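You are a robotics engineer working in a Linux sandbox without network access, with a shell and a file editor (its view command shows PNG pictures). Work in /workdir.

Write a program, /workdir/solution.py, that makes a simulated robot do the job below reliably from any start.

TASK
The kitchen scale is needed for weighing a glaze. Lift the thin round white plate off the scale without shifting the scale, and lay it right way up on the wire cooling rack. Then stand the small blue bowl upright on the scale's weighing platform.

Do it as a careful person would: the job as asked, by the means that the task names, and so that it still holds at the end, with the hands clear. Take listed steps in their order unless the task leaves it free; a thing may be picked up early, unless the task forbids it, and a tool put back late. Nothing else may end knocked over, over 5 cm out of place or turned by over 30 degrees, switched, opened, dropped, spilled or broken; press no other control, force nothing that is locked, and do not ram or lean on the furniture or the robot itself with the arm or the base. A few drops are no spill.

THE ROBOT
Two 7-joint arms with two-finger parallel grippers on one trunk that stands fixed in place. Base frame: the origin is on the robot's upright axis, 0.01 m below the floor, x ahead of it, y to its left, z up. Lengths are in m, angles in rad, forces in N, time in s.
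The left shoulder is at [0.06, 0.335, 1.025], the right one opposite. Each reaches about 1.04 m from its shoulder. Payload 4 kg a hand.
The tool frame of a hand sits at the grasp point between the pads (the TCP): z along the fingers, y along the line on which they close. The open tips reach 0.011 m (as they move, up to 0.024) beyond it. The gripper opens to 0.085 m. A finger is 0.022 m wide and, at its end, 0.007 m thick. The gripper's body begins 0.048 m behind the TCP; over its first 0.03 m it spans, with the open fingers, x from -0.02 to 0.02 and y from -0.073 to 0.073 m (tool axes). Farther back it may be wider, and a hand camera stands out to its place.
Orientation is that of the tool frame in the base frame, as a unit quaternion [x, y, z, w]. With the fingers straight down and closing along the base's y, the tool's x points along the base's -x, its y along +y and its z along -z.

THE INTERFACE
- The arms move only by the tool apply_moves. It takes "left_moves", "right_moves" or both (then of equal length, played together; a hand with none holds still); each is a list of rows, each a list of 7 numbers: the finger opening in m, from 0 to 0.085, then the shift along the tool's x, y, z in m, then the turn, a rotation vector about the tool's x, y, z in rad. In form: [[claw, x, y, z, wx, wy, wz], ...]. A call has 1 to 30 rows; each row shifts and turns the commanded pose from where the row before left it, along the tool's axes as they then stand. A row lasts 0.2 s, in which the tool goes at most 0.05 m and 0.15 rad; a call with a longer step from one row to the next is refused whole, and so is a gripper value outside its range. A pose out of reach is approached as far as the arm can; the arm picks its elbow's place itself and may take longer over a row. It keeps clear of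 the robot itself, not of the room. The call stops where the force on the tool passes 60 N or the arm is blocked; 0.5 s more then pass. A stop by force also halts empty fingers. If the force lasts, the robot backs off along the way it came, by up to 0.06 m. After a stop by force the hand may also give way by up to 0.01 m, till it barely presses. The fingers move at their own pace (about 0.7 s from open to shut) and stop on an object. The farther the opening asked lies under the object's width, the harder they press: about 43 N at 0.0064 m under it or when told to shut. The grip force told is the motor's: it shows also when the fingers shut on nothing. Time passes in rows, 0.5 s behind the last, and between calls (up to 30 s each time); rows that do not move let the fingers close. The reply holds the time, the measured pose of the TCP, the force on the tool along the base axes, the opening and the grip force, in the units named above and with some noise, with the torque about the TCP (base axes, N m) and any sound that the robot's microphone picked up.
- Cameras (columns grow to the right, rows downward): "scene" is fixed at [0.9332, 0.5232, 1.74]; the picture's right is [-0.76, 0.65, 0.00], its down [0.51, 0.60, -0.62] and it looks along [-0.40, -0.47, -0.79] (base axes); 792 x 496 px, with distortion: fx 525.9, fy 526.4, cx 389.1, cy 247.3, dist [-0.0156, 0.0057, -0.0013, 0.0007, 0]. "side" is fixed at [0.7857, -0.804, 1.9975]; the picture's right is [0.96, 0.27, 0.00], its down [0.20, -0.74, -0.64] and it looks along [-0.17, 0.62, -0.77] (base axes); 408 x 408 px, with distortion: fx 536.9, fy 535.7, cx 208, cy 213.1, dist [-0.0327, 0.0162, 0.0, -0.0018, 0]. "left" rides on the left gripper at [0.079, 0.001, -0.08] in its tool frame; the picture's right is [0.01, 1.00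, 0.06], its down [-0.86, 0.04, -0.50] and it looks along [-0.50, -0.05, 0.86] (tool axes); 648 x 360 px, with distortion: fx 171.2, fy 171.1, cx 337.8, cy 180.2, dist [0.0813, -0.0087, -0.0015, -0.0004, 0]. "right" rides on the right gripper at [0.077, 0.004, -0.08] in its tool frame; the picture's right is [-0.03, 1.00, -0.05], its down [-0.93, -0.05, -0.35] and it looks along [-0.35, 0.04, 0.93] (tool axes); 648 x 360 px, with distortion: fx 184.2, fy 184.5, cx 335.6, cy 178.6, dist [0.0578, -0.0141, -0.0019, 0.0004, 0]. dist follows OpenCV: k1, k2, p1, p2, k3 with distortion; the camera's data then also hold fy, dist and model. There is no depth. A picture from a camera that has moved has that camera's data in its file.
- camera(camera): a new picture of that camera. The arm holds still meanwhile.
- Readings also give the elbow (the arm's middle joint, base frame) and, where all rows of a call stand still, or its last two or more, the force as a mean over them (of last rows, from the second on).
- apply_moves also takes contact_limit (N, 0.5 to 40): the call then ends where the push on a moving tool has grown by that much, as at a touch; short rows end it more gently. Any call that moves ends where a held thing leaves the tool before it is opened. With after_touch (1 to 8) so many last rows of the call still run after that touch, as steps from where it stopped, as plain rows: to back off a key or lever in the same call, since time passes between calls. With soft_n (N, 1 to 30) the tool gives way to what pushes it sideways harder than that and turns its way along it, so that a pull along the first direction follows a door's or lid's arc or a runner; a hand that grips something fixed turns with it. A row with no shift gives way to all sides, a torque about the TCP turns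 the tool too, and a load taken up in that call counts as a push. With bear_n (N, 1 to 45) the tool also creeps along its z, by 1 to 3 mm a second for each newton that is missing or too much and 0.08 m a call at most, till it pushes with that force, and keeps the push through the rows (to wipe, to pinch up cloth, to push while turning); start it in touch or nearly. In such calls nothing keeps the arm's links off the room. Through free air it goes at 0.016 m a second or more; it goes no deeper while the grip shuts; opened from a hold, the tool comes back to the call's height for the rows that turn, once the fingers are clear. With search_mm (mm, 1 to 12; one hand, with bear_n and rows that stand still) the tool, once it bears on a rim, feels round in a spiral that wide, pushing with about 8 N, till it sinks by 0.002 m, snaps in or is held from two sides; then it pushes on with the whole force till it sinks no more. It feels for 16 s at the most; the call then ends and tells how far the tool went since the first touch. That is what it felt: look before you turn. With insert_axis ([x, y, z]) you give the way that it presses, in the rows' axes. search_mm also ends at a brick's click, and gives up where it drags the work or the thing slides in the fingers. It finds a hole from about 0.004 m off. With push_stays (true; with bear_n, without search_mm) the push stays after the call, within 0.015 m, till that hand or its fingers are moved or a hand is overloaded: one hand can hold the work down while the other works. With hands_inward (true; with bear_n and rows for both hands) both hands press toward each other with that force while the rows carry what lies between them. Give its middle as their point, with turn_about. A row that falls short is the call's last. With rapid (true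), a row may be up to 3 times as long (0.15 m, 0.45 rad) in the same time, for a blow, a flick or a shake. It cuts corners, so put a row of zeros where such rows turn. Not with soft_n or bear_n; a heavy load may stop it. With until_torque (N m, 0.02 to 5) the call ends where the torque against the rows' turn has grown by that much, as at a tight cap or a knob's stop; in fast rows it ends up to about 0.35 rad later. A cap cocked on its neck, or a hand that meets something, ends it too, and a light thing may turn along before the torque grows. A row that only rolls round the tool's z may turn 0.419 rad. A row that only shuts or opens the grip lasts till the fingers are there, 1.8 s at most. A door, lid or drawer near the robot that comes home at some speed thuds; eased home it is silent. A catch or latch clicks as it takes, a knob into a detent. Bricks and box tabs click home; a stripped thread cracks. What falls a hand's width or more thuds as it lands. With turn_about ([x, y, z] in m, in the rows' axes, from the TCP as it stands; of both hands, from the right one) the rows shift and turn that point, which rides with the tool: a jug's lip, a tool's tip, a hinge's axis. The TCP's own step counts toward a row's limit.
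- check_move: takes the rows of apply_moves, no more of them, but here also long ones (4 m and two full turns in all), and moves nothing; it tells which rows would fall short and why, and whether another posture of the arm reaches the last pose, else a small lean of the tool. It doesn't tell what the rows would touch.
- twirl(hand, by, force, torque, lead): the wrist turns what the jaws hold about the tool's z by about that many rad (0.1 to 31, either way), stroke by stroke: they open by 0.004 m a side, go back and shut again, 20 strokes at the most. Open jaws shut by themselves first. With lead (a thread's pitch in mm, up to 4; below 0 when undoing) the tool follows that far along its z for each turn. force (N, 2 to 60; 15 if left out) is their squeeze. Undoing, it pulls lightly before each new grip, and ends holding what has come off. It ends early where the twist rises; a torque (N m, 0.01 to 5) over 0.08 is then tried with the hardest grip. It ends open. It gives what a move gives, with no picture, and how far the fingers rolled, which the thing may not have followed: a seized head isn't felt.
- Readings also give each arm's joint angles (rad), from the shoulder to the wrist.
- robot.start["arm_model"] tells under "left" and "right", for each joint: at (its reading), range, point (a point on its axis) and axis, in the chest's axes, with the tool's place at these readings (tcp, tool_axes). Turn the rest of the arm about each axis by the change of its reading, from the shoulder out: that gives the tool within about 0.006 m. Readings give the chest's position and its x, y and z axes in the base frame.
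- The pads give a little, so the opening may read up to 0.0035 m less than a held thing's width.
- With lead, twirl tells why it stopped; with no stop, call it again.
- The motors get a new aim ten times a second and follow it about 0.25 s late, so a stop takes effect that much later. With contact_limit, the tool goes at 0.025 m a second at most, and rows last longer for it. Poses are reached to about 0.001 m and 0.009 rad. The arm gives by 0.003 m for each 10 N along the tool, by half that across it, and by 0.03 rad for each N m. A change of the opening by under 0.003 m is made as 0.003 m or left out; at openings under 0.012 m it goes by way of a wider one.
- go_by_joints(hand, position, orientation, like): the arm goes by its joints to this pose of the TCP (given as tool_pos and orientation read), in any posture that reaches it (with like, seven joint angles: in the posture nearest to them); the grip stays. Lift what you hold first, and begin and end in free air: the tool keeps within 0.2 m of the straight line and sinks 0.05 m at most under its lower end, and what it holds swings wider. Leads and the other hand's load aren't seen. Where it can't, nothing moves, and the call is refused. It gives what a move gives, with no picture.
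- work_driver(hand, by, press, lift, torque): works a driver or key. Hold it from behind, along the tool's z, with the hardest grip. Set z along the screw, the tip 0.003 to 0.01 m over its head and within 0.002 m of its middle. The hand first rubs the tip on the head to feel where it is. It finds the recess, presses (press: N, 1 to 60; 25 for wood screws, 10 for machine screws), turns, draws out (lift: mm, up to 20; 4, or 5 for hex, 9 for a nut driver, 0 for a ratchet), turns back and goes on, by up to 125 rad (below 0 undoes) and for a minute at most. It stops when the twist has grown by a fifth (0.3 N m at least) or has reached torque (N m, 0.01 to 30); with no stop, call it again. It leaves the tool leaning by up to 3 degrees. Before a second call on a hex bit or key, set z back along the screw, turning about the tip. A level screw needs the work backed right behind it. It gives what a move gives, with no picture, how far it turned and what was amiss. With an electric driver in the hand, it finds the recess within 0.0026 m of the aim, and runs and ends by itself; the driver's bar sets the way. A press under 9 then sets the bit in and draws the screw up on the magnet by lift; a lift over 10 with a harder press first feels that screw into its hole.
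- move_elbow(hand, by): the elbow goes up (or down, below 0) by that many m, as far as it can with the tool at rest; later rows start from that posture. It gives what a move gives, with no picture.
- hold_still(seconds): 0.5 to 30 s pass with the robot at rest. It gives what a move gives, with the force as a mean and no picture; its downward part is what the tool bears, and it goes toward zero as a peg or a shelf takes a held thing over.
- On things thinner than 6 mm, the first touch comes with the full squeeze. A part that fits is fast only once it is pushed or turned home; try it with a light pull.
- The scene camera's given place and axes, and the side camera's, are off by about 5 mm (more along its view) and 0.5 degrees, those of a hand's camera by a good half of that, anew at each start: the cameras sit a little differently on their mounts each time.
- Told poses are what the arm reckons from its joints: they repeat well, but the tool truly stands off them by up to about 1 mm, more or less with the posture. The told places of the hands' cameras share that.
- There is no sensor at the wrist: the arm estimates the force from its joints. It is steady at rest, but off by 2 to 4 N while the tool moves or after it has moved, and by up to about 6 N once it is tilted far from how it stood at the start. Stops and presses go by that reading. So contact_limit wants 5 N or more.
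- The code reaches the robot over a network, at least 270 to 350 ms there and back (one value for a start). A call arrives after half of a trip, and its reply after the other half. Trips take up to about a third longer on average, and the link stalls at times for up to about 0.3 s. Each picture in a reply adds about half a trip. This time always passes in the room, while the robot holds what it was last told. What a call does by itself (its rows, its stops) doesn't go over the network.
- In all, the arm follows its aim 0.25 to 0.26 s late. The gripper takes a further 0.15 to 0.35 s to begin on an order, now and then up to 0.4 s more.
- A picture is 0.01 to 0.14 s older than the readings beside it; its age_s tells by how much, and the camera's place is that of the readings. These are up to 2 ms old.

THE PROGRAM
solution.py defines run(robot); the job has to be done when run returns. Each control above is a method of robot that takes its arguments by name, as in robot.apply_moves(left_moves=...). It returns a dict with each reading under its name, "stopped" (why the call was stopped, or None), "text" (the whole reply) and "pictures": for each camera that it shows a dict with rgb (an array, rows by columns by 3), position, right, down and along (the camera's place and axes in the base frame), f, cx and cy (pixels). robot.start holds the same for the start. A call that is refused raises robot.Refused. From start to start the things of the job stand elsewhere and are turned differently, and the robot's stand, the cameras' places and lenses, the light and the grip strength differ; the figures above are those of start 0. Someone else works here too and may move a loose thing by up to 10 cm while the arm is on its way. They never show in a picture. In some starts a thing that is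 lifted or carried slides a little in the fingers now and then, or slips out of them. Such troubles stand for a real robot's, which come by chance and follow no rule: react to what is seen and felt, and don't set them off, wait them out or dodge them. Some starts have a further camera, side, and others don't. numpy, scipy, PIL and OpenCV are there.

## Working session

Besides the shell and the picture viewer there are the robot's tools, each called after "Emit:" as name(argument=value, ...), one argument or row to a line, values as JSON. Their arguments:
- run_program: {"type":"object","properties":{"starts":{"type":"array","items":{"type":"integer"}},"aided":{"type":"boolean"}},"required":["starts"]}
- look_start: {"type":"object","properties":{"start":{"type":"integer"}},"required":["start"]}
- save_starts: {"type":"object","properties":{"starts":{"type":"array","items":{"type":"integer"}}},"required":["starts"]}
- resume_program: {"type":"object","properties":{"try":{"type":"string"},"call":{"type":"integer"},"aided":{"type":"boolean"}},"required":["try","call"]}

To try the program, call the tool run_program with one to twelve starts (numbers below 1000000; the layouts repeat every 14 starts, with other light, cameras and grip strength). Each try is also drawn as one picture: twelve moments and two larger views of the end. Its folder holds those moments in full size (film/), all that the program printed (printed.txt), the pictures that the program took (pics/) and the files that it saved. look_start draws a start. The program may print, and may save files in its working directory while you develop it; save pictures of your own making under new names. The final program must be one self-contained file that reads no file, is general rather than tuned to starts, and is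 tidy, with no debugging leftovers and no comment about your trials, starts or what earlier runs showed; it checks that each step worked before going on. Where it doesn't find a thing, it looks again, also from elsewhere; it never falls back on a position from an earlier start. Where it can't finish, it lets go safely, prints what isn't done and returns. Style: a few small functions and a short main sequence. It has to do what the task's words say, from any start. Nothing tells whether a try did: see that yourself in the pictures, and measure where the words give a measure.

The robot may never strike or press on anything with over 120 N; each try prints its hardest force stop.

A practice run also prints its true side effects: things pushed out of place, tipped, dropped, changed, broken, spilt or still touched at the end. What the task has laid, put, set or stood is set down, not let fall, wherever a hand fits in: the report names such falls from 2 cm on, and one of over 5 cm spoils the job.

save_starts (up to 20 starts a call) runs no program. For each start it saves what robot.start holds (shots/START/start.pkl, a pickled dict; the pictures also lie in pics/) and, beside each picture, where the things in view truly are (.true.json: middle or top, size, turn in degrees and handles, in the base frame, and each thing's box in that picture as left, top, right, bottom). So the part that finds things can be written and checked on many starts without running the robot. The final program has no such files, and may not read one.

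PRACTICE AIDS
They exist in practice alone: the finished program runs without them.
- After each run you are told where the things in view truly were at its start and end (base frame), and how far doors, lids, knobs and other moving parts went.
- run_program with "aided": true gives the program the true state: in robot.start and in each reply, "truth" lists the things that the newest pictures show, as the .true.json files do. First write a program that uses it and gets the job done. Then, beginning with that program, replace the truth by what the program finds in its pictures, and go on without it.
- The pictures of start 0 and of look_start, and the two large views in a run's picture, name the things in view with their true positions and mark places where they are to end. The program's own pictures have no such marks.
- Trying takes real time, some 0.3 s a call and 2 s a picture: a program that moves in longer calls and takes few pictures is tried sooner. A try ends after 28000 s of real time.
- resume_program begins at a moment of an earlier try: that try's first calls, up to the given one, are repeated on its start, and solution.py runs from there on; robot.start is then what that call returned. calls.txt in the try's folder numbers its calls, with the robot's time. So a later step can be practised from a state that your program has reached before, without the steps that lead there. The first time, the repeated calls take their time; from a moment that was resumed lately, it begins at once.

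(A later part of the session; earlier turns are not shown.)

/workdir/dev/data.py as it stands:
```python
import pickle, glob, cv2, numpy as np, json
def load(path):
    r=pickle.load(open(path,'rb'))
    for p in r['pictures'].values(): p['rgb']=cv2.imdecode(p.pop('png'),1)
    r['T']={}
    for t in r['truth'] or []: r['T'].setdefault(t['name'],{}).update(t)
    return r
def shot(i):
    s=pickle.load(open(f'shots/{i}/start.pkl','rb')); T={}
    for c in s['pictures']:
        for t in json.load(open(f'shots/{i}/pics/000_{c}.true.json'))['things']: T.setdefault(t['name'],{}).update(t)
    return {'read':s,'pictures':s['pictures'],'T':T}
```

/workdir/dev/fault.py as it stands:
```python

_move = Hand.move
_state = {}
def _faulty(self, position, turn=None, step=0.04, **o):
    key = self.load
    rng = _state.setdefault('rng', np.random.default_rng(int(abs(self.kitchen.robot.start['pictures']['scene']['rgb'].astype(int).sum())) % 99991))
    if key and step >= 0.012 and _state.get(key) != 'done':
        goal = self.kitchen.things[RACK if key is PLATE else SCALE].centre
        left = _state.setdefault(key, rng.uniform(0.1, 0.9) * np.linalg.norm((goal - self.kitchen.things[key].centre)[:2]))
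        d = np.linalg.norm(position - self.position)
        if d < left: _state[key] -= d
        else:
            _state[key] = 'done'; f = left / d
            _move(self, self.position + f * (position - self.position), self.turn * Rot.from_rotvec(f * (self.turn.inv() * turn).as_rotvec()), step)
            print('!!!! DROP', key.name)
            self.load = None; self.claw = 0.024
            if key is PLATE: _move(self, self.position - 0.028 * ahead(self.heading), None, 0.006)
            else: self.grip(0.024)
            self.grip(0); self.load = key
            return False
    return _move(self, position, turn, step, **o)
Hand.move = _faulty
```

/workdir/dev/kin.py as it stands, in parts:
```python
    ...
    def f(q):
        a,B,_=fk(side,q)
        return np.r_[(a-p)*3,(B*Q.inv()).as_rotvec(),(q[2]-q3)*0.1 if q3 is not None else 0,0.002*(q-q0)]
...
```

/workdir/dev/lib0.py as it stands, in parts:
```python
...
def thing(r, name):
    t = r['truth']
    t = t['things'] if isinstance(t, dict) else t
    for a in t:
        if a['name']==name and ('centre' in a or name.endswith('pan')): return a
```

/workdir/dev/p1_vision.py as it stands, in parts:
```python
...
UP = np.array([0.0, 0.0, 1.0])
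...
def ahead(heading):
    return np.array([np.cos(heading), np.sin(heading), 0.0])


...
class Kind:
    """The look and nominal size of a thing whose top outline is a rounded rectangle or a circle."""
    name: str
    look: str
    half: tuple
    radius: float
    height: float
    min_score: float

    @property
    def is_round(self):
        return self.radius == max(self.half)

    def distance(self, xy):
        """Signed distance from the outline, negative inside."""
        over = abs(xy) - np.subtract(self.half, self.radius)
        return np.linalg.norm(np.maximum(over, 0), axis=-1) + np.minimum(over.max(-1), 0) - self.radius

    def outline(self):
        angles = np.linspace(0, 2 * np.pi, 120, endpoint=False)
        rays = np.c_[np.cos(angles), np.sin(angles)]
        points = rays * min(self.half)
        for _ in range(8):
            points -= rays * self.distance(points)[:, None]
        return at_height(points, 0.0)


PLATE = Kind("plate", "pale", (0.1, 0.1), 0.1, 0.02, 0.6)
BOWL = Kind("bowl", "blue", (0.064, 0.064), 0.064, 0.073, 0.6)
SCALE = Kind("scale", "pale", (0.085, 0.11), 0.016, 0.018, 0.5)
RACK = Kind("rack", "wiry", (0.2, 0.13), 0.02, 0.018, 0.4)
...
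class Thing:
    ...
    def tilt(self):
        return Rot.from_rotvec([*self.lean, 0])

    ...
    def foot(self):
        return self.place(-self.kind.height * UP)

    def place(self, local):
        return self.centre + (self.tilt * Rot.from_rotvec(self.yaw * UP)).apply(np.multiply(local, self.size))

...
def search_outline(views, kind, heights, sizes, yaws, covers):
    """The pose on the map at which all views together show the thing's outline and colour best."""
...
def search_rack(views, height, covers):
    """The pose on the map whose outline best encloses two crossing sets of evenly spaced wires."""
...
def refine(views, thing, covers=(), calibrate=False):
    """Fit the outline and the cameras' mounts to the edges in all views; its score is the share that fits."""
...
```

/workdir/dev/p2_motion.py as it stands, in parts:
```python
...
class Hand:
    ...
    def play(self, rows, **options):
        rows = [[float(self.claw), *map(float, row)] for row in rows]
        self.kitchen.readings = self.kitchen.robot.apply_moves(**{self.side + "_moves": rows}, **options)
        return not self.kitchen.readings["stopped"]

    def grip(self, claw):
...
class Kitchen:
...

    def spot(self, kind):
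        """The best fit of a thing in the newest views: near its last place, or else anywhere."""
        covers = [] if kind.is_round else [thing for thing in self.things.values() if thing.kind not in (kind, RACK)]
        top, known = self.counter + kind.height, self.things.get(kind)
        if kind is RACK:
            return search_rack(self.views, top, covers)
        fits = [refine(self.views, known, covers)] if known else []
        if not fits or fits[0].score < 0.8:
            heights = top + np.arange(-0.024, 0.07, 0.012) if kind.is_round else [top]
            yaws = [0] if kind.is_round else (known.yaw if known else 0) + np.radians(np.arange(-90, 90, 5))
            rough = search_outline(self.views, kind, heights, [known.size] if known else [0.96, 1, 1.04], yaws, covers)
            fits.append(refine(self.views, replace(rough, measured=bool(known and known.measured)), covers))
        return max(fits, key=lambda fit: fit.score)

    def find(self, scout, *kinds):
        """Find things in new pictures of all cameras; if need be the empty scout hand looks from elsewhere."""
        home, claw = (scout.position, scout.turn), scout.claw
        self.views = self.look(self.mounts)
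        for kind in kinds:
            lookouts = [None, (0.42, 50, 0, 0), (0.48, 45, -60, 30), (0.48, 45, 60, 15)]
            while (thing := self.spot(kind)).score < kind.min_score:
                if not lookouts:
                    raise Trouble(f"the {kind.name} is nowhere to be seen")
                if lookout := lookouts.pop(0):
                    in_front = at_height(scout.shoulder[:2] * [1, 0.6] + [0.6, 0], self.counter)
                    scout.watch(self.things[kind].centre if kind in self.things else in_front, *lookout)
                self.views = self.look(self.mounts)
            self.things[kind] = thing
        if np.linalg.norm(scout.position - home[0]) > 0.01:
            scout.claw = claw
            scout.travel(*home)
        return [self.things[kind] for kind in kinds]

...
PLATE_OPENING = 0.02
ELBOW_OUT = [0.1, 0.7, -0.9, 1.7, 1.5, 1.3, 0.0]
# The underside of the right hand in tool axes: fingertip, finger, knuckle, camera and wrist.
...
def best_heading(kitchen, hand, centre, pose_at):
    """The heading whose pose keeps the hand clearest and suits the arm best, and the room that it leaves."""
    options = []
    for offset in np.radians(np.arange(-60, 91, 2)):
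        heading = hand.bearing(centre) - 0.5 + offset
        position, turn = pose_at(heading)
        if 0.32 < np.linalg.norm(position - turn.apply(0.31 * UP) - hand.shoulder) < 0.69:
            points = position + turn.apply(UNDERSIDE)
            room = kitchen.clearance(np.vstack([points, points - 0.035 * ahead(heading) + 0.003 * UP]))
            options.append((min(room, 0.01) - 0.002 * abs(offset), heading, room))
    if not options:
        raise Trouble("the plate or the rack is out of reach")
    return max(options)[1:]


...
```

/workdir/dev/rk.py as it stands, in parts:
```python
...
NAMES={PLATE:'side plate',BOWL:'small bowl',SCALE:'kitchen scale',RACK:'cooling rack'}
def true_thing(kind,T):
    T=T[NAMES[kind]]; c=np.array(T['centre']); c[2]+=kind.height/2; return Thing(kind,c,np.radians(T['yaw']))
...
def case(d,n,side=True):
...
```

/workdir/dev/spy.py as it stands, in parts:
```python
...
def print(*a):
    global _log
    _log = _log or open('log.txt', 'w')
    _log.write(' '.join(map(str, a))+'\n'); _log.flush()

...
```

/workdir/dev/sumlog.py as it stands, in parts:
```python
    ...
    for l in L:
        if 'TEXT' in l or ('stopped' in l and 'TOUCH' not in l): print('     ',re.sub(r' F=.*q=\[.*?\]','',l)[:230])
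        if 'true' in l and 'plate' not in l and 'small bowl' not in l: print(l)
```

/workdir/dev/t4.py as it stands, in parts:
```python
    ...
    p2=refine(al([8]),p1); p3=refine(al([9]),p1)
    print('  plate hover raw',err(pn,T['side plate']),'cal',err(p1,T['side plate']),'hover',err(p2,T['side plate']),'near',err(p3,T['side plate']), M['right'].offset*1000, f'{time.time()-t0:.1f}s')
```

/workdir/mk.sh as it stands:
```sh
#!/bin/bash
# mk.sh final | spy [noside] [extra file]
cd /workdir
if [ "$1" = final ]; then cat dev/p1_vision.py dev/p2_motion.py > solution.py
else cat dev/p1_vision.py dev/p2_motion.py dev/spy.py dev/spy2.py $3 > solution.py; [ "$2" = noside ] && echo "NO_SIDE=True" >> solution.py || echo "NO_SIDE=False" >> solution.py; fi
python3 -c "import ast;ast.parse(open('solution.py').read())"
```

```bash
cd /workdir
python3 dev/sumlog.py 013 | cut -c1-200; for s in 48 49 50 51 53 54 55; do echo == $s; sed -n '/DROP plate/,/<< plate_is_on_rack True/p' runs/013_start$s/log.txt | grep -E "PINCH|<< (pick|carry)|SEE.*plate" | cut -c1-90 | sed 's/size [0-9.]* //; s/plate score//; s/  */ /g' | tr '\n' ';'; echo; done; sed -n '/DROP bowl/,$p' runs/013_start55/log.txt | grep -v "^#" | cut -c1-120
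```

```text
013_start48 t 289.9 | plate 0.94/3 bowl 0.86/8 scale 0.85/2 rack 0.66/7 | carryP! plate_is_on_rack! carryB! bowl_is_on_scale! [0.0, 0.0] [] Done: th
013_start49 t 295.2 | plate 0.86/5 bowl 0.71/9 scale 0.83/2 rack 0.70/9 | carryP! plate_is_on_rack! carryB! bowl_is_on_scale! [0.0, 0.0] [] Done: th
013_start50 t 283.3 | plate 0.78/3 bowl 0.86/5 scale 0.85/4 rack 0.59/10 | carryP! plate_is_on_rack! carryB! bowl_is_on_scale! [-0.04, -0.02] [] Done: th
013_start51 t 332.3 | plate 0.78/12 bowl 0.89/3 scale 0.84/1 rack 0.72/10 | carryP! plate_is_on_rack! carryP! plate_is_on_rack! carryB! bowl_is_on_scale! [-0.02, 0.0] [] Done: th
      #81 r t=148.4 p=[0.4744, -0.288, 0.9765] stopped in row 16 (right hand): the arm was blocked (upper arm on something outside); the commanded pose is now the measured one
         TEXT ['the right upper arm leant on something, up to 24 N', 'stops so far: 1']
      #82 r t=150.7 p=[0.4737, -0.2931, 0.9686] stopped in row 4 (right hand): the arm was blocked (upper arm on something outside); the commanded pose is now the measured one
         TEXT ['the right upper arm leant on something, up to 67 N', 'hardest press of base, trunk or arm so far: 66 N', 'stops so far: 2']
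      #83 r t=154.6 p=[0.4741, -0.2999, 0.945] stopped in row 14 (right hand): the arm was blocked (upper arm on something outside); the commanded pose is now the measured one
         TEXT ['the right upper arm leant on something, up to 100 N', 'hardest press of base, trunk or arm so far: 98 N', 'stops so far: 3']
      true cooling rack [0.579, -0.365, 0.914, 172.0, 0] [0.904, 0.923]
         TEXT ['the right upper arm leant on something, up to 44 N', 'hardest press of base, trunk or arm so far: 98 N', 'stops so far: 3']
         TEXT ['the right upper arm leant on something, up to 24 N', 'hardest press of base, trunk or arm so far: 98 N', 'stops so far: 3']
         TEXT ['the right upper arm leant on something, up to 14 N', 'hardest press of base, trunk or arm so far: 98 N', 'stops so far: 3']
         TEXT ['hardest press of base, trunk or arm so far: 98 N', 'stops so far: 3']
         TEXT ['hardest press of base, trunk or arm so far: 98 N', 'stops so far: 3']
         TEXT ['hardest press of base, trunk or arm so far: 98 N', 'stops so far: 3']
         TEXT ['hardest press of base, trunk or arm so far: 98 N', 'stops so far: 3']
         TEXT ['hardest press of base, trunk or arm so far: 98 N', 'stops so far: 3']
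         TEXT ['hardest press of base, trunk or arm so far: 98 N', 'stops so far: 3']
         TEXT ['hardest press of base, trunk or arm so far: 98 N', 'stops so far: 3']
         TEXT ['hardest press of base, trunk or arm so far: 98 N', 'stops so far: 3']
         TEXT ['hardest press of base, trunk or arm so far: 98 N', 'stops so far: 3']
         TEXT ['hardest press of base, trunk or arm so far: 98 N', 'stops so far: 3']
         TEXT ['hardest press of base, trunk or arm so far: 98 N', 'stops so far: 3']
         TEXT ['hardest press of base, trunk or arm so far: 98 N', 'stops so far: 3']
         TEXT ['hardest press of base, trunk or arm so far: 98 N', 'stops so far: 3']
         TEXT ['hardest press of base, trunk or arm so far: 98 N', 'stops so far: 3']
         TEXT ['hardest press of base, trunk or arm so far: 98 N', 'stops so far: 3']
         TEXT ['hardest press of base, trunk or arm so far: 98 N', 'stops so far: 3']
         TEXT ['hardest press of base, trunk or arm so far: 98 N', 'stops so far: 3']
         TEXT ['hardest press of base, trunk or arm so far: 98 N', 'stops so far: 3']
         TEXT ['hardest press of base, trunk or arm so far: 98 N', 'stops so far: 3']
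         TEXT ['hardest press of base, trunk or arm so far: 98 N', 'stops so far: 3']
         TEXT ['hardest press of base, trunk or arm so far: 98 N', 'stops so far: 3']
         TEXT ['hardest press of base, trunk or arm so far: 98 N', 'stops so far: 3']
         TEXT ['hardest press of base, trunk or arm so far: 98 N', 'stops so far: 3']
         TEXT ['hardest press of base, trunk or arm so far: 98 N', 'stops so far: 3']
         TEXT ['hardest press of base, trunk or arm so far: 98 N', 'stops so far: 3']
         TEXT ['hardest press of base, trunk or arm so far: 98 N', 'stops so far: 3']
         TEXT ['hardest press of base, trunk or arm so far: 98 N', 'stops so far: 3']
         TEXT ['hardest press of base, trunk or arm so far: 98 N', 'stops so far: 3']
         TEXT ['hardest press of base, trunk or arm so far: 98 N', 'stops so far: 3']
         TEXT ['hardest press of base, trunk or arm so far: 98 N', 'stops so far: 3']
         TEXT ['hardest press of base, trunk or arm so far: 98 N', 'stops so far: 3']
         TEXT ['hardest press of base, trunk or arm so far: 98 N', 'stops so far: 3']
         TEXT ['hardest press of base, trunk or arm so far: 98 N', 'stops so far: 3']
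         TEXT ['hardest press of base, trunk or arm so far: 98 N', 'stops so far: 3']
         TEXT ['hardest press of base, trunk or arm so far: 98 N', 'stops so far: 3']
         TEXT ['hardest press of base, trunk or arm so far: 98 N', 'stops so far: 3']
         TEXT ['hardest press of base, trunk or arm so far: 98 N', 'stops so far: 3']
         TEXT ['hardest press of base, trunk or arm so far: 98 N', 'stops so far: 3']
         TEXT ['hardest press of base, trunk or arm so far: 98 N', 'stops so far: 3']
         TEXT ['hardest press of base, trunk or arm so far: 98 N', 'stops so far: 3']
         TEXT ['hardest press of base, trunk or arm so far: 98 N', 'stops so far: 3']
         TEXT ['hardest press of base, trunk or arm so far: 98 N', 'stops so far: 3']
         TEXT ['hardest press of base, trunk or arm so far: 98 N', 'stops so far: 3']
         TEXT ['hardest press of base, trunk or arm so far: 98 N', 'stops so far: 3']
         TEXT ['hardest press of base, trunk or arm so far: 98 N', 'stops so far: 3']
         TEXT ['hardest press of base, trunk or arm so far: 98 N', 'stops so far: 3']
         TEXT ['hardest press of base, trunk or arm so far: 98 N', 'stops so far: 3']
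         TEXT ['hardest press of base, trunk or arm so far: 98 N', 'stops so far: 3']
         TEXT ['hardest press of base, trunk or arm so far: 98 N', 'stops so far: 3']
         TEXT ['hardest press of base, trunk or arm so far: 98 N', 'stops so far: 3']
         TEXT ['hardest press of base, trunk or arm so far: 98 N', 'stops so far: 3']
         TEXT ['hardest press of base, trunk or arm so far: 98 N', 'stops so far: 3']
         TEXT ['hardest press of base, trunk or arm so far: 98 N', 'stops so far: 3']
013_start52 t 234.7 | plate 0.87/1 bowl 0.89/2 scale 0.83/1 rack 0.53/13 | carryB! bowl_is_on_scale! [0.0, 0.0] [] Done: th
013_start53 t 271.6 | plate 0.95/4 bowl 0.85/5 scale 0.72/4 rack 0.72/14 | carryP! plate_is_on_rack! carryB! bowl_is_on_scale! [0.0, 0.0] [] Done: th
013_start54 t 283.1 | plate 0.73/5 bowl 0.85/2 scale 0.85/1 rack 0.63/4 | carryP! plate_is_on_rack! carryB! bowl_is_on_scale! [0.0, 0.0] [] Done: th
013_start55 t 324.2 | plate 0.59/5 bowl 0.53/36 scale 0.87/2 rack 0.72/10 | carryP! plate_is_on_rack! carryB! [0.0] [] Not done: stand the bowl on the scale (the bowl is nowhere to be seen).
         TEXT ['heard: click']
== 48
<< carry_plate False; SEE@66 0.97 err [-0.8 -0.9 2.1] tilt 0.4/0; PINCH heading -5 dip 27 firm True room 0.0106; SEE@72 0.98 err [-0.2 -0.3 2.1] tilt 0.4/0;<< pick_up_plate True; SEE@80 0.96 err [0.9 0. 2.4] tilt 4.1/4; SEE@85 0.94 err [-0.2 0.1 2.1] tilt 3.0/3;<< carry_plate True; SEE@98 0.94 err [-1.4 -0.5 3.1] tilt 0.4/0;
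== 49
<< carry_plate False; SEE@66 0.94 err [ 1.4 -0.3 1. ] tilt 0.5/0; PINCH heading -57 dip 31 firm True room 0.0069; SEE@72 0.92 err [ 2.2 -0.5 1.4] tilt 0.8/0;<< pick_up_plate True; SEE@80 0.86 err [5.2 3.8 3.4] tilt 1.1/1; SEE@85 0.89 err [ 2.2 -0.5 1.2] tilt 0.8/1;<< carry_plate True; SEE@98 0.92 err [1.9 0.1 0.4] tilt 0.4/0;
== 50
<< carry_plate False; SEE@67 0.91 err [0.7 1.9 0.5] tilt 0.4/0; PINCH heading 30 dip 27 firm True room 0.0094; SEE@73 0.88 err [-0. 1.1 1. ] tilt 0.4/0;<< pick_up_plate True; SEE@81 0.91 err [-1.2 0.2 1.6] tilt 3.9/4; SEE@86 0.78 err [-1.2 2.6 1.9] tilt 2.7/4;<< carry_plate True; SEE@99 0.88 err [0.6 2.1 1.5] tilt 1.0/0;
== 51
<< carry_plate False; SEE@66 0.96 err [ 0.7 -1.1 -0.9] tilt 8.4/9; PINCH heading 64 dip 38 firm True room 0.0101; SEE@72 0.96 err [ 0.7 -0.3 0.1] tilt 8.5/9;<< pick_up_plate True; SEE@80 0.96 err [0.9 0. 0.2] tilt 2.2/2;<< carry_plate False; SEE@94 0.94 err [ 0.9 -0. 0.2] tilt 0.1/0; PINCH heading -28 dip 27 firm True room 0.0109; SEE@100 0.97 err [-0.2 -0.8 0.8] tilt 0.4/0;<< pick_up_plate True; SEE@108 0.78 err [ 4. 0.2 12. ] tilt 2.4/4; SEE@113 0.82 err [4.2 3.2 5.6] tilt 2.1/3;<< carry_plate True; SEE@126 0.93 err [-0.3 0.4 1. ] tilt 0.1/0;
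== 53
<< carry_plate False; SEE@66 0.95 err [-0.3 -0.9 2.7] tilt 0.1/0; PINCH heading -6 dip 27 firm True room 0.0093; SEE@72 0.96 err [-0.6 -3.3 0.5] tilt 0.4/0;<< pick_up_plate True; SEE@80 0.99 err [-1.2 -3. 1.2] tilt 3.6/4; SEE@85 0.95 err [-0.3 -2.7 1.1] tilt 2.3/3;<< carry_plate True; SEE@99 0.95 err [-0.3 0.1 3.1] tilt 0.3/0;
== 54
<< carry_plate False; SEE@71 0.95 err [ 0.8 -0.3 -0.4] tilt 0.6/0; PINCH heading -36 dip 27 firm True room 0.0097; SEE@77 0.92 err [ 1.3 -0.7 0.4] tilt 0.7/0;<< pick_up_plate True; SEE@85 0.73 err [2.2 4.1 5.1] tilt 2.3/5; SEE@90 0.84 err [1.2 1.1 1.2] tilt 3.3/4;<< carry_plate True; SEE@103 0.93 err [-0.2 -0.6 -0.4] tilt 0.5/0;
== 55
<< carry_plate False; SEE@72 0.94 err [0.8 1.3 0.4] tilt 5.2/5; PINCH heading -16 dip 28 firm True room 0.0123; SEE@78 0.94 err [ 1.5 0.9 -0. ] tilt 5.2/5;<< pick_up_plate True; SEE@86 0.60 err [ 5.3 -2.5 4.5] tilt 2.9/4; SEE@90 0.59 err [ 4.6 -2.6 4.4] tilt 2.7/4; SEE@96 0.92 err [1.6 0.4 0.3] tilt 4.2/4; SEE@103 0.84 err [-0.1 1.1 -1.1] tilt 8.7/10;<< carry_plate True; SEE@117 0.90 err [ 0.5 1.3 -1.3] tilt 0.4/0;
!!!! DROP bowl
   TEXT ['heard: click']
      true small bowl [0.622, 0.123, 0.956, 28.0, 12] [0.904, 1.008]
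      true small bowl [0.629, 0.118, 0.957, 22.0, 7] [0.913, 1.002]
<< carry_bowl False
>> release_bowl
      true small bowl [0.632, 0.134, 0.95, 31.0, 31] [0.875, 1.025]
<< release_bowl None
>> bowl_is_on_scale
   SEE@169 bowl score 0.54 size 0.974 err [ -3.    9.1 -32.3] tilt 1.3/31
   SEE@173 bowl score 0.57 size 0.974 err [  0.4  10.  -33.3] tilt 2.6/31
   SEE@179 bowl score 0.53 size 0.974 err [ -3.8   8.  -32.7] tilt 0.4/31
   SEE@185 bowl score 0.56 size 0.974 err [ -0.3  10.6 -33. ] tilt 0.6/31
   SEE@191 bowl score 0.54 size 0.974 err [ -3.   11.  -36.1] tilt 1.7/31
Not done: stand the bowl on the scale (the bowl is nowhere to be seen).
```

View /workdir/runs/013_start55/film.png

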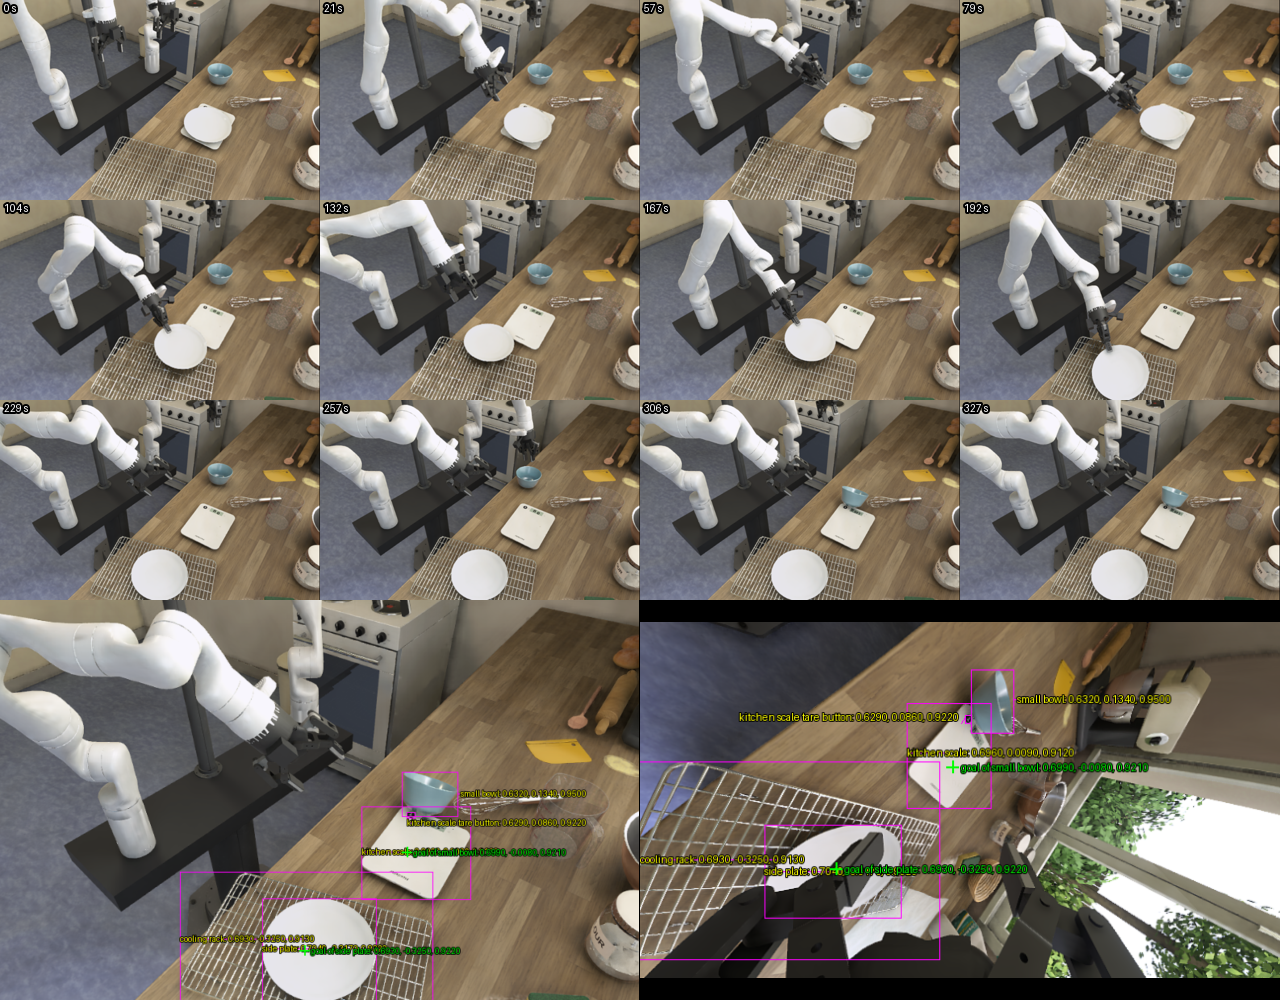

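```bash
cd /workdir && sed -i "s/if 'TEXT' in l or/if ('TEXT' in l and \"TEXT ['hardest\" not in l and \"TEXT ['stops\" not in l) or/" dev/sumlog.py; grep -E "^#(6[6-9]|7[0-9]|8[0-8]) " runs/013_start51/log.txt | cut -c1-130; ls runs/013_start51/film; python3 - <<'EOF'
import sys,glob; sys.path.insert(0,'dev')
from data import *
for s in (49,50,51,54):
    print(s,[ (f[-7:-4],np.round(pickle.load(open(f,'rb'))['read']['right_elbow'],2).tolist()) for f in sorted(glob.glob(f'runs/013_start{s}/rec_*.pkl'))[18:58:4]])
a=[cv2.imread(f) for f in sorted(glob.glob('runs/013_start51/film/*'))[4:8]]
cv2.imwrite('dbg/show.png',np.vstack([np.hstack(a[:2]),np.hstack(a[2:])]))
EOF
cat dev/kin.py
```

```text
#67 r t=124.3 p=[0.4464, -0.3113, 1.104] F=[0.1, 1.5, -1.6] w=0.0853 q=[1.8, -1.4, 0.8, 1.9, 0.8, 1.3, 1.9] 
#68 r t=126.6 p=[0.4455, -0.3121, 0.993] F=[0.7, 0.5, -3.3] w=0.02 q=[1.8, -1.6, 1.0, 2.1, 1.0, 1.2, 1.9] 
#73 r t=131.2 p=[0.4464, -0.3116, 0.9692] F=[1.1, 1.3, -2.0] w=0.02 q=[1.8, -1.6, 1.0, 2.1, 1.1, 1.1, 1.9] 
#74 r t=134.5 p=[0.459, -0.2782, 0.9617] F=[-1.1, 2.1, -0.8] w=0.02 q=[1.9, -1.6, 1.1, 2.2, 1.1, 1.1, 1.9] 
#75 r t=136.5 p=[0.4585, -0.2781, 0.9616] F=[-2.4, 1.8, -1.0] w=0.0052 q=[1.9, -1.6, 1.1, 2.2, 1.1, 1.1, 1.9] 
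#76 r t=138.9 p=[0.4587, -0.2786, 0.9763] F=[-0.2, 2.5, -7.0] w=0.0048 q=[1.8, -1.8, 1.1, 2.2, 1.1, 1.0, 1.9] 
#81 r t=148.4 p=[0.4744, -0.288, 0.9765] F=[-1.1, 0.7, -6.5] w=0.0048 q=[2.1, -1.9, 0.6, 2.5, 1.7, 1.5, 1.0] stopped in row 16 (ri
#82 r t=150.7 p=[0.4737, -0.2931, 0.9686] F=[2.2, 0.6, -7.4] w=0.0048 q=[2.0, -1.9, 0.7, 2.5, 1.7, 1.4, 1.0] stopped in row 4 (rig
#83 r t=154.6 p=[0.4741, -0.2999, 0.945] F=[-2.9, 1.8, 2.7] w=0.0056 q=[2.2, -2.0, 0.5, 2.5, 1.7, 1.7, 1.0] stopped in row 14 (rig
#84 r t=156.0 p=[0.4735, -0.2995, 0.9519] F=[-1.1, 1.4, -2.8] w=0.0052 q=[2.1, -2.0, 0.6, 2.5, 1.6, 1.6, 0.9] 
#85 r t=158.1 p=[0.4734, -0.2992, 0.9515] F=[-1.2, 1.1, -3.9] w=0.02 q=[2.1, -2.0, 0.6, 2.5, 1.6, 1.6, 1.0] 
#86 r t=161.6 p=[0.4337, -0.3282, 0.954] F=[-0.3, 1.6, -4.0] w=0.02 q=[2.0, -2.0, 0.5, 2.5, 1.5, 1.6, 1.0] 
#87 r t=163.3 p=[0.4335, -0.3275, 1.0543] F=[-1.0, 0.7, -4.1] w=0.02 q=[2.0, -1.7, 0.4, 2.3, 1.3, 1.6, 0.8] 
#88 r t=165.0 p=[0.4337, -0.3285, 1.1045] F=[-1.7, 1.2, -4.4] w=0.0853 q=[2.0, -1.6, 0.3, 2.2, 1.3, 1.6, 0.8] 
00_0s.png
01_19s.png
02_53s.png
03_75s.png
04_110s.png
05_134s.png
06_178s.png
07_204s.png
08_241s.png
09_275s.png
10_318s.png
11_335s.png
49 [('029', [0.31, -0.2, 1.34]), ('043', [0.31, -0.21, 1.34]), ('051', [0.32, -0.22, 1.33]), ('063', [0.24, -0.48, 1.37]), ('069', [0.33, -0.11, 1.26]), ('077', [0.34, -0.11, 1.24]), ('082', [0.29, -0.2, 1.35]), ('095', [0.19, -0.41, 1.42]), ('101', [0.15, -0.46, 1.42]), ('105', [0.15, -0.46, 1.42])]
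50 [('030', [0.32, -0.18, 1.32]), ('044', [0.32, -0.2, 1.34]), ('052', [0.33, -0.21, 1.33]), ('064', [0.24, -0.45, 1.38]), ('070', [0.32, -0.59, 1.23]), ('078', [0.35, -0.57, 1.21]), ('083', [0.41, -0.43, 1.23]), ('096', [0.28, -0.56, 1.3]), ('102', [0.35, -0.56, 1.22]), ('106', [0.35, -0.56, 1.22])]
51 [('029', [0.23, -0.2, 1.39]), ('043', [0.22, -0.21, 1.4]), ('051', [0.24, -0.21, 1.39]), ('063', [0.02, -0.4, 1.44]), ('069', [0.16, -0.74, 1.03]), ('077', [0.17, -0.73, 0.95]), ('091', [0.21, -0.59, 1.32]), ('097', [0.19, -0.19, 1.4]), ('105', [0.21, -0.19, 1.39]), ('110', [0.23, -0.22, 1.39])]
54 [('029', [0.33, -0.27, 1.34]), ('043', [0.33, -0.19, 1.32]), ('051', [0.34, -0.19, 1.3]), ('068', [0.28, -0.5, 1.34]), ('074', [0.33, -0.16, 1.3]), ('082', [0.35, -0.18, 1.3]), ('087', [0.32, -0.3, 1.35]), ('100', [0.19, -0.48, 1.39]), ('106', [0.3, -0.5, 1.32]), ('110', [0.3, -0.5, 1.32])]
import pickle, numpy as np, json, sys
sys.path.insert(0,'dev')
from lib0 import *
from scipy.optimize import least_squares
S=pickle.load(open('shots/0/start.pkl','rb')); M=S['arm_model']; CH=np.array([0,0,1.025])
def fk(side,q):
    m=M[side]; R=Rot.identity(); t=np.zeros(3); pts=[]
    for i in range(7):
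        p=np.array(m['point'][i]); r=Rot.from_rotvec(np.array(m['axis'][i])*(q[i]-m['at'][i]))
        pts.append(R.apply(p)+t+CH)
        t=R.apply(p-r.apply(p))+t; R=R*r
    return R.apply(m['tcp'])+t+CH, R*Rot.from_matrix(np.array(m['tool_axes']).T), np.array(pts)
def ik(side,p,Q,q0,q3=None):
    def f(q):
        a,B,_=fk(side,q)
        return np.r_[(a-p)*3,(B*Q.inv()).as_rotvec(),(q[2]-q3)*0.1 if q3 is not None else 0,0.002*(q-q0)]
    r=least_squares(f,q0); return r.x, np.linalg.norm(r.fun[:6])
def truth(i):
    T={}
    for c in ('scene','side','left','right'):
        try:
            for t in json.load(open(f'shots/{i}/pics/000_{c}.true.json'))['things']:
                T.setdefault(t['name'],{}).update(t)
        except FileNotFoundError: pass
    return T
if __name__=='__main__':
  np.set_printoptions(precision=2,suppress=True,linewidth=200)
  for side,q3,q0,flip in (('left',-0.9,[0.2,0.7,-0.9,2.0,2.0,1.0,-0.5],1),('right',-0.9,[0.2,0.7,-0.9,2.0,2.0,1.0,-0.5],-1)):
    for i in (0,6,7,9,10,12):
        T=truth(i); c=np.array(T['side plate']['centre'])+[0,0,0.015]; h=np.radians((T['side plate']['yaw']+360)%360-180)
        u=np.array([np.cos(h),np.sin(h),0])
        q,e=ik(side,c-0.1*u,tool_axes(h,np.radians(27),flip),np.array(q0),q3)
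        k=np.array(T['cooling rack']['top'])+[0,0,0.025]
        h2=np.radians(-22 if side=='left' else -35); u=np.array([np.cos(h2),np.sin(h2),0])
        q2,e2=ik(side,k-0.1*u,tool_axes(h2,np.radians(35),flip),q,q3)
        print(side,i,q,round(e,3),fk(side,q)[2][3],'|',q2,round(e2,3),fk(side,q2)[2][3])
```

View /workdir/dbg/show.png

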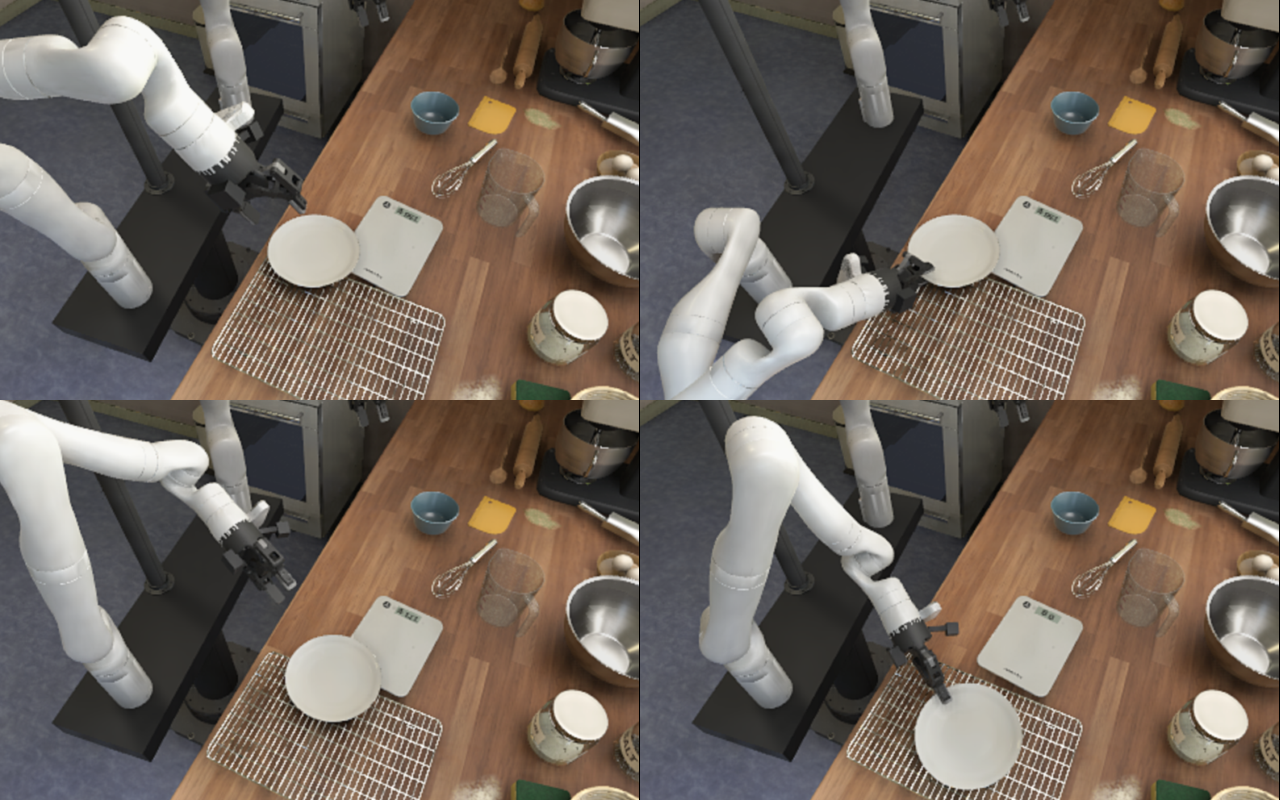

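```bash
cd /workdir && cat > dev/t9.py <<'EOF'
from rk import *
def seeds(best):
    for lean,heading in product((0.12,0.5) if best.kind is BOWL else (0.07,0.18),np.radians(np.arange(0,360,45))):
        yield replace(best,lean=tuple(lean*ahead(heading)[:2]),centre=best.centre+lean*0.04*UP*(best.kind is BOWL))
for d,n,kind in [('runs/013_start55',k,BOWL) for k in (169,179,185,191)]+[('runs/013_start55',86,PLATE),('runs/013_start51',108,PLATE),('runs/013_start54',85,PLATE)]:
  for side in (True,False):
    views,T=case(d,n,side); t0=time.time()
    z=true_thing(SCALE,T).foot[2]+kind.height
    size=0.974 if kind is BOWL else 0.997
    r=replace(search_outline(views,kind,z+np.arange(-0.024,0.07,0.012),[size],[0],[]),measured=True)
    e=lambda t: f"{t.score:.2f} {((t.place(-kind.height/2*UP)-T[NAMES[kind]]['centre'])*1000).round(0)} {np.degrees(t.tilt.magnitude()):.0f}/{T[NAMES[kind]].get('tilt',0)}"
    b=refine(views,r)
    F=sorted((refine(views,s) for s in seeds(r)),key=lambda f:-f.score)
    print(d,n,side,'rough',e(r),'| level',e(b),'| best',e(F[0]),[round(float(f.score),2) for f in F[1:5]],'again',e(refine(views,F[0])),f'{time.time()-t0:.1f}s')
EOF
python3 dev/t9.py
```

```text
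runs/013_start55 169 True rough 0.41 [ -1.  13. -34.] 0/31 | level 0.57 [  0.   8. -33.] 1/31 | best 0.93 [ 0. -4.  3.] 30/31 [0.59, 0.58, 0.57, 0.56] again 0.91 [ 0. -5.  4.] 31/31 12.9s
runs/013_start55 169 False rough 0.37 [  5.  13. -34.] 0/31 | level 0.54 [ -0.  11. -35.] 1/31 | best 0.84 [ 0. -3.  1.] 30/31 [0.54, 0.54, 0.53, 0.48] again 0.83 [ 0. -4.  2.] 30/31 8.8s
runs/013_start55 179 True rough 0.40 [ -1.  10. -34.] 0/31 | level 0.56 [ -1.   9. -32.] 1/31 | best 0.94 [ 0. -4.  2.] 30/31 [0.6, 0.59, 0.58, 0.56] again 0.92 [ 0. -6.  4.] 31/31 12.4s
runs/013_start55 179 False rough 0.36 [  5.  13. -34.] 0/31 | level 0.52 [  1.  11. -34.] 1/31 | best 0.81 [ 1. -4.  1.] 30/31 [0.54, 0.53, 0.52, 0.51] again 0.80 [ 1. -6.  3.] 31/31 7.8s
runs/013_start55 185 True rough 0.44 [ -1.  13. -34.] 0/31 | level 0.58 [  5.   2. -24.] 3/31 | best 0.95 [ 1. -2.  4.] 30/31 [0.63, 0.6, 0.6, 0.6] again 0.92 [ 1. -5.  6.] 31/31 8.0s
runs/013_start55 185 False rough 0.42 [  5.  13. -34.] 0/31 | level 0.56 [  5.  15. -40.] 1/31 | best 0.91 [ 1. -2.  3.] 30/31 [0.6, 0.6, 0.59, 0.56] again 0.88 [ 1. -4.  5.] 30/31 5.2s
runs/013_start55 191 True rough 0.40 [ -1.  13. -34.] 0/31 | level 0.53 [ -3.  10. -38.] 1/31 | best 0.95 [-2. -3.  3.] 31/31 [0.61, 0.61, 0.58, 0.57] again 0.92 [-2. -5.  4.] 31/31 8.1s
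runs/013_start55 191 False rough 0.36 [  5.  13. -34.] 0/31 | level 0.49 [ -0.  13. -41.] 1/31 | best 0.78 [-2. -3.  2.] 30/31 [0.55, 0.53, 0.52, 0.49] again 0.76 [-2. -5.  4.] 31/31 5.7s
runs/013_start55 86 True rough 0.60 [1. 1. 9.] 0/4 | level 0.77 [  7. -10.   5.] 3/4 | best 0.92 [4. 1. 0.] 4/4 [0.92, 0.83, 0.82, 0.81] again 0.92 [4. 1. 0.] 4/4 12.1s
runs/013_start55 86 False rough 0.48 [4. 4. 9.] 0/4 | level 0.71 [-0.  9. 10.] 3/4 | best 0.87 [ 4.  0. -1.] 4/4 [0.86, 0.73, 0.73, 0.7] again 0.87 [ 4.  0. -1.] 4/4 8.7s
runs/013_start51 108 True rough 0.58 [-5. -1. -5.] 0/4 | level 0.78 [ -5. -20.  11.] 3/4 | best 0.92 [-4. -0.  0.] 4/4 [0.92, 0.91, 0.91, 0.9] again 0.91 [-4. -0.  0.] 4/4 14.8s
runs/013_start51 108 False rough 0.46 [-5.  5. -5.] 0/4 | level 0.86 [-5.  1.  1.] 4/4 | best 0.87 [-6.  1.  1.] 4/4 [0.87, 0.86, 0.84, 0.82] again 0.88 [-5.  1.  1.] 4/4 9.5s
runs/013_start54 85 True rough 0.55 [-9.  1. -2.] 0/5 | level 0.82 [-9.  5.  9.] 5/5 | best 0.93 [ 0. -0. -2.] 5/5 [0.9, 0.85, 0.83, 0.82] again 0.93 [ 1. -1. -2.] 5/5 11.5s
runs/013_start54 85 False rough 0.41 [-9.  1. -2.] 0/5 | level 0.57 [-10.   6.   6.] 1/5 | best 0.91 [ 2. -1. -2.] 5/5 [0.87, 0.78, 0.73, 0.7] again 0.91 [ 2. -1. -2.] 5/5 7.2s
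```

```bash
cd /workdir && python3 - <<'EOF'
s=open('dev/p1_vision.py').read()
s=s.replace('''    min_score: float
''','''    min_score: float
    leans: tuple = ()
''')
s=s.replace('0.1, 0.02, 0.6)','0.1, 0.02, 0.7, (0.07, 0.18))').replace('0.073, 0.6)','0.073, 0.65, (0.15, 0.5))').replace('0.018, 0.5)','0.018, 0.58)')
open('dev/p1_vision.py','w').write(s)
s=open('dev/p2_motion.py').read()
a=s.index('    def spot('); b=s.index('    def find(')
s=s[:a]+'''    def guesses(self, kind, covers):
        """Poses to start a fit from: the last one, the best one on the map, and that one leaning each way."""
        top, known = self.counter + kind.height, self.things.get(kind)
        if known:
            yield known
        heights = top + np.arange(-0.024, 0.07, 0.012) if kind.is_round else [top]
        yaws = [0] if kind.is_round else (known.yaw if known else 0) + np.radians(np.arange(-90, 90, 5))
        rough = search_outline(self.views, kind, heights, [known.size] if known else [0.96, 1, 1.04], yaws, covers)
        rough.measured = bool(known and known.measured)
        yield rough
        for lean, heading in product(kind.leans, np.radians(np.arange(0, 360, 45))):
            yield replace(rough, lean=tuple(lean * ahead(heading)[:2]), centre=rough.centre + 0.55 * lean * kind.height * UP)

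    def spot(self, kind):
        """The first convincing fit of a thing in the newest views, or else the best one."""
        covers = [] if kind.is_round else [thing for thing in self.things.values() if thing.kind not in (kind, RACK)]
        if kind is RACK:
            return search_rack(self.views, self.counter + RACK.height, covers)
        fits = []
        for guess in self.guesses(kind, covers):
            fits.append(refine(self.views, guess, covers))
            if fits[-1].score > kind.min_score + 0.15:
                break
        return max(fits, key=lambda fit: fit.score)

'''+s[b:]
s=s.replace('np.arange(-60, 91, 2)','np.arange(-44, 43, 2)').replace('ELBOW_OUT','PLATE_POSTURE')
s=s.replace('''        rows = [[float(self.claw), *map(float, row)] for row in rows]
        self.kitchen.readings = self.kitchen.robot.apply_moves(**{self.side + "_moves": rows}, **options)
        return not self.kitchen.readings["stopped"]
''','''        """Run rows of shifts and turns, and keep the elbow well over the counter; tells whether all rows ran."""
        robot, rows = self.kitchen.robot, [[float(self.claw), *map(float, row)] for row in rows]
        reply = self.kitchen.readings = robot.apply_moves(**{self.side + "_moves": rows}, **options)
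        if reply[self.side + "_elbow"][2] < self.kitchen.counter + 0.2:
            self.kitchen.readings = robot.move_elbow(hand=self.side, by=0.15)
        return not reply["stopped"]
''')
open('dev/p2_motion.py','w').write(s)
EOF
./mk.sh spy side dev/fault.py
```

```text
(no output)
```

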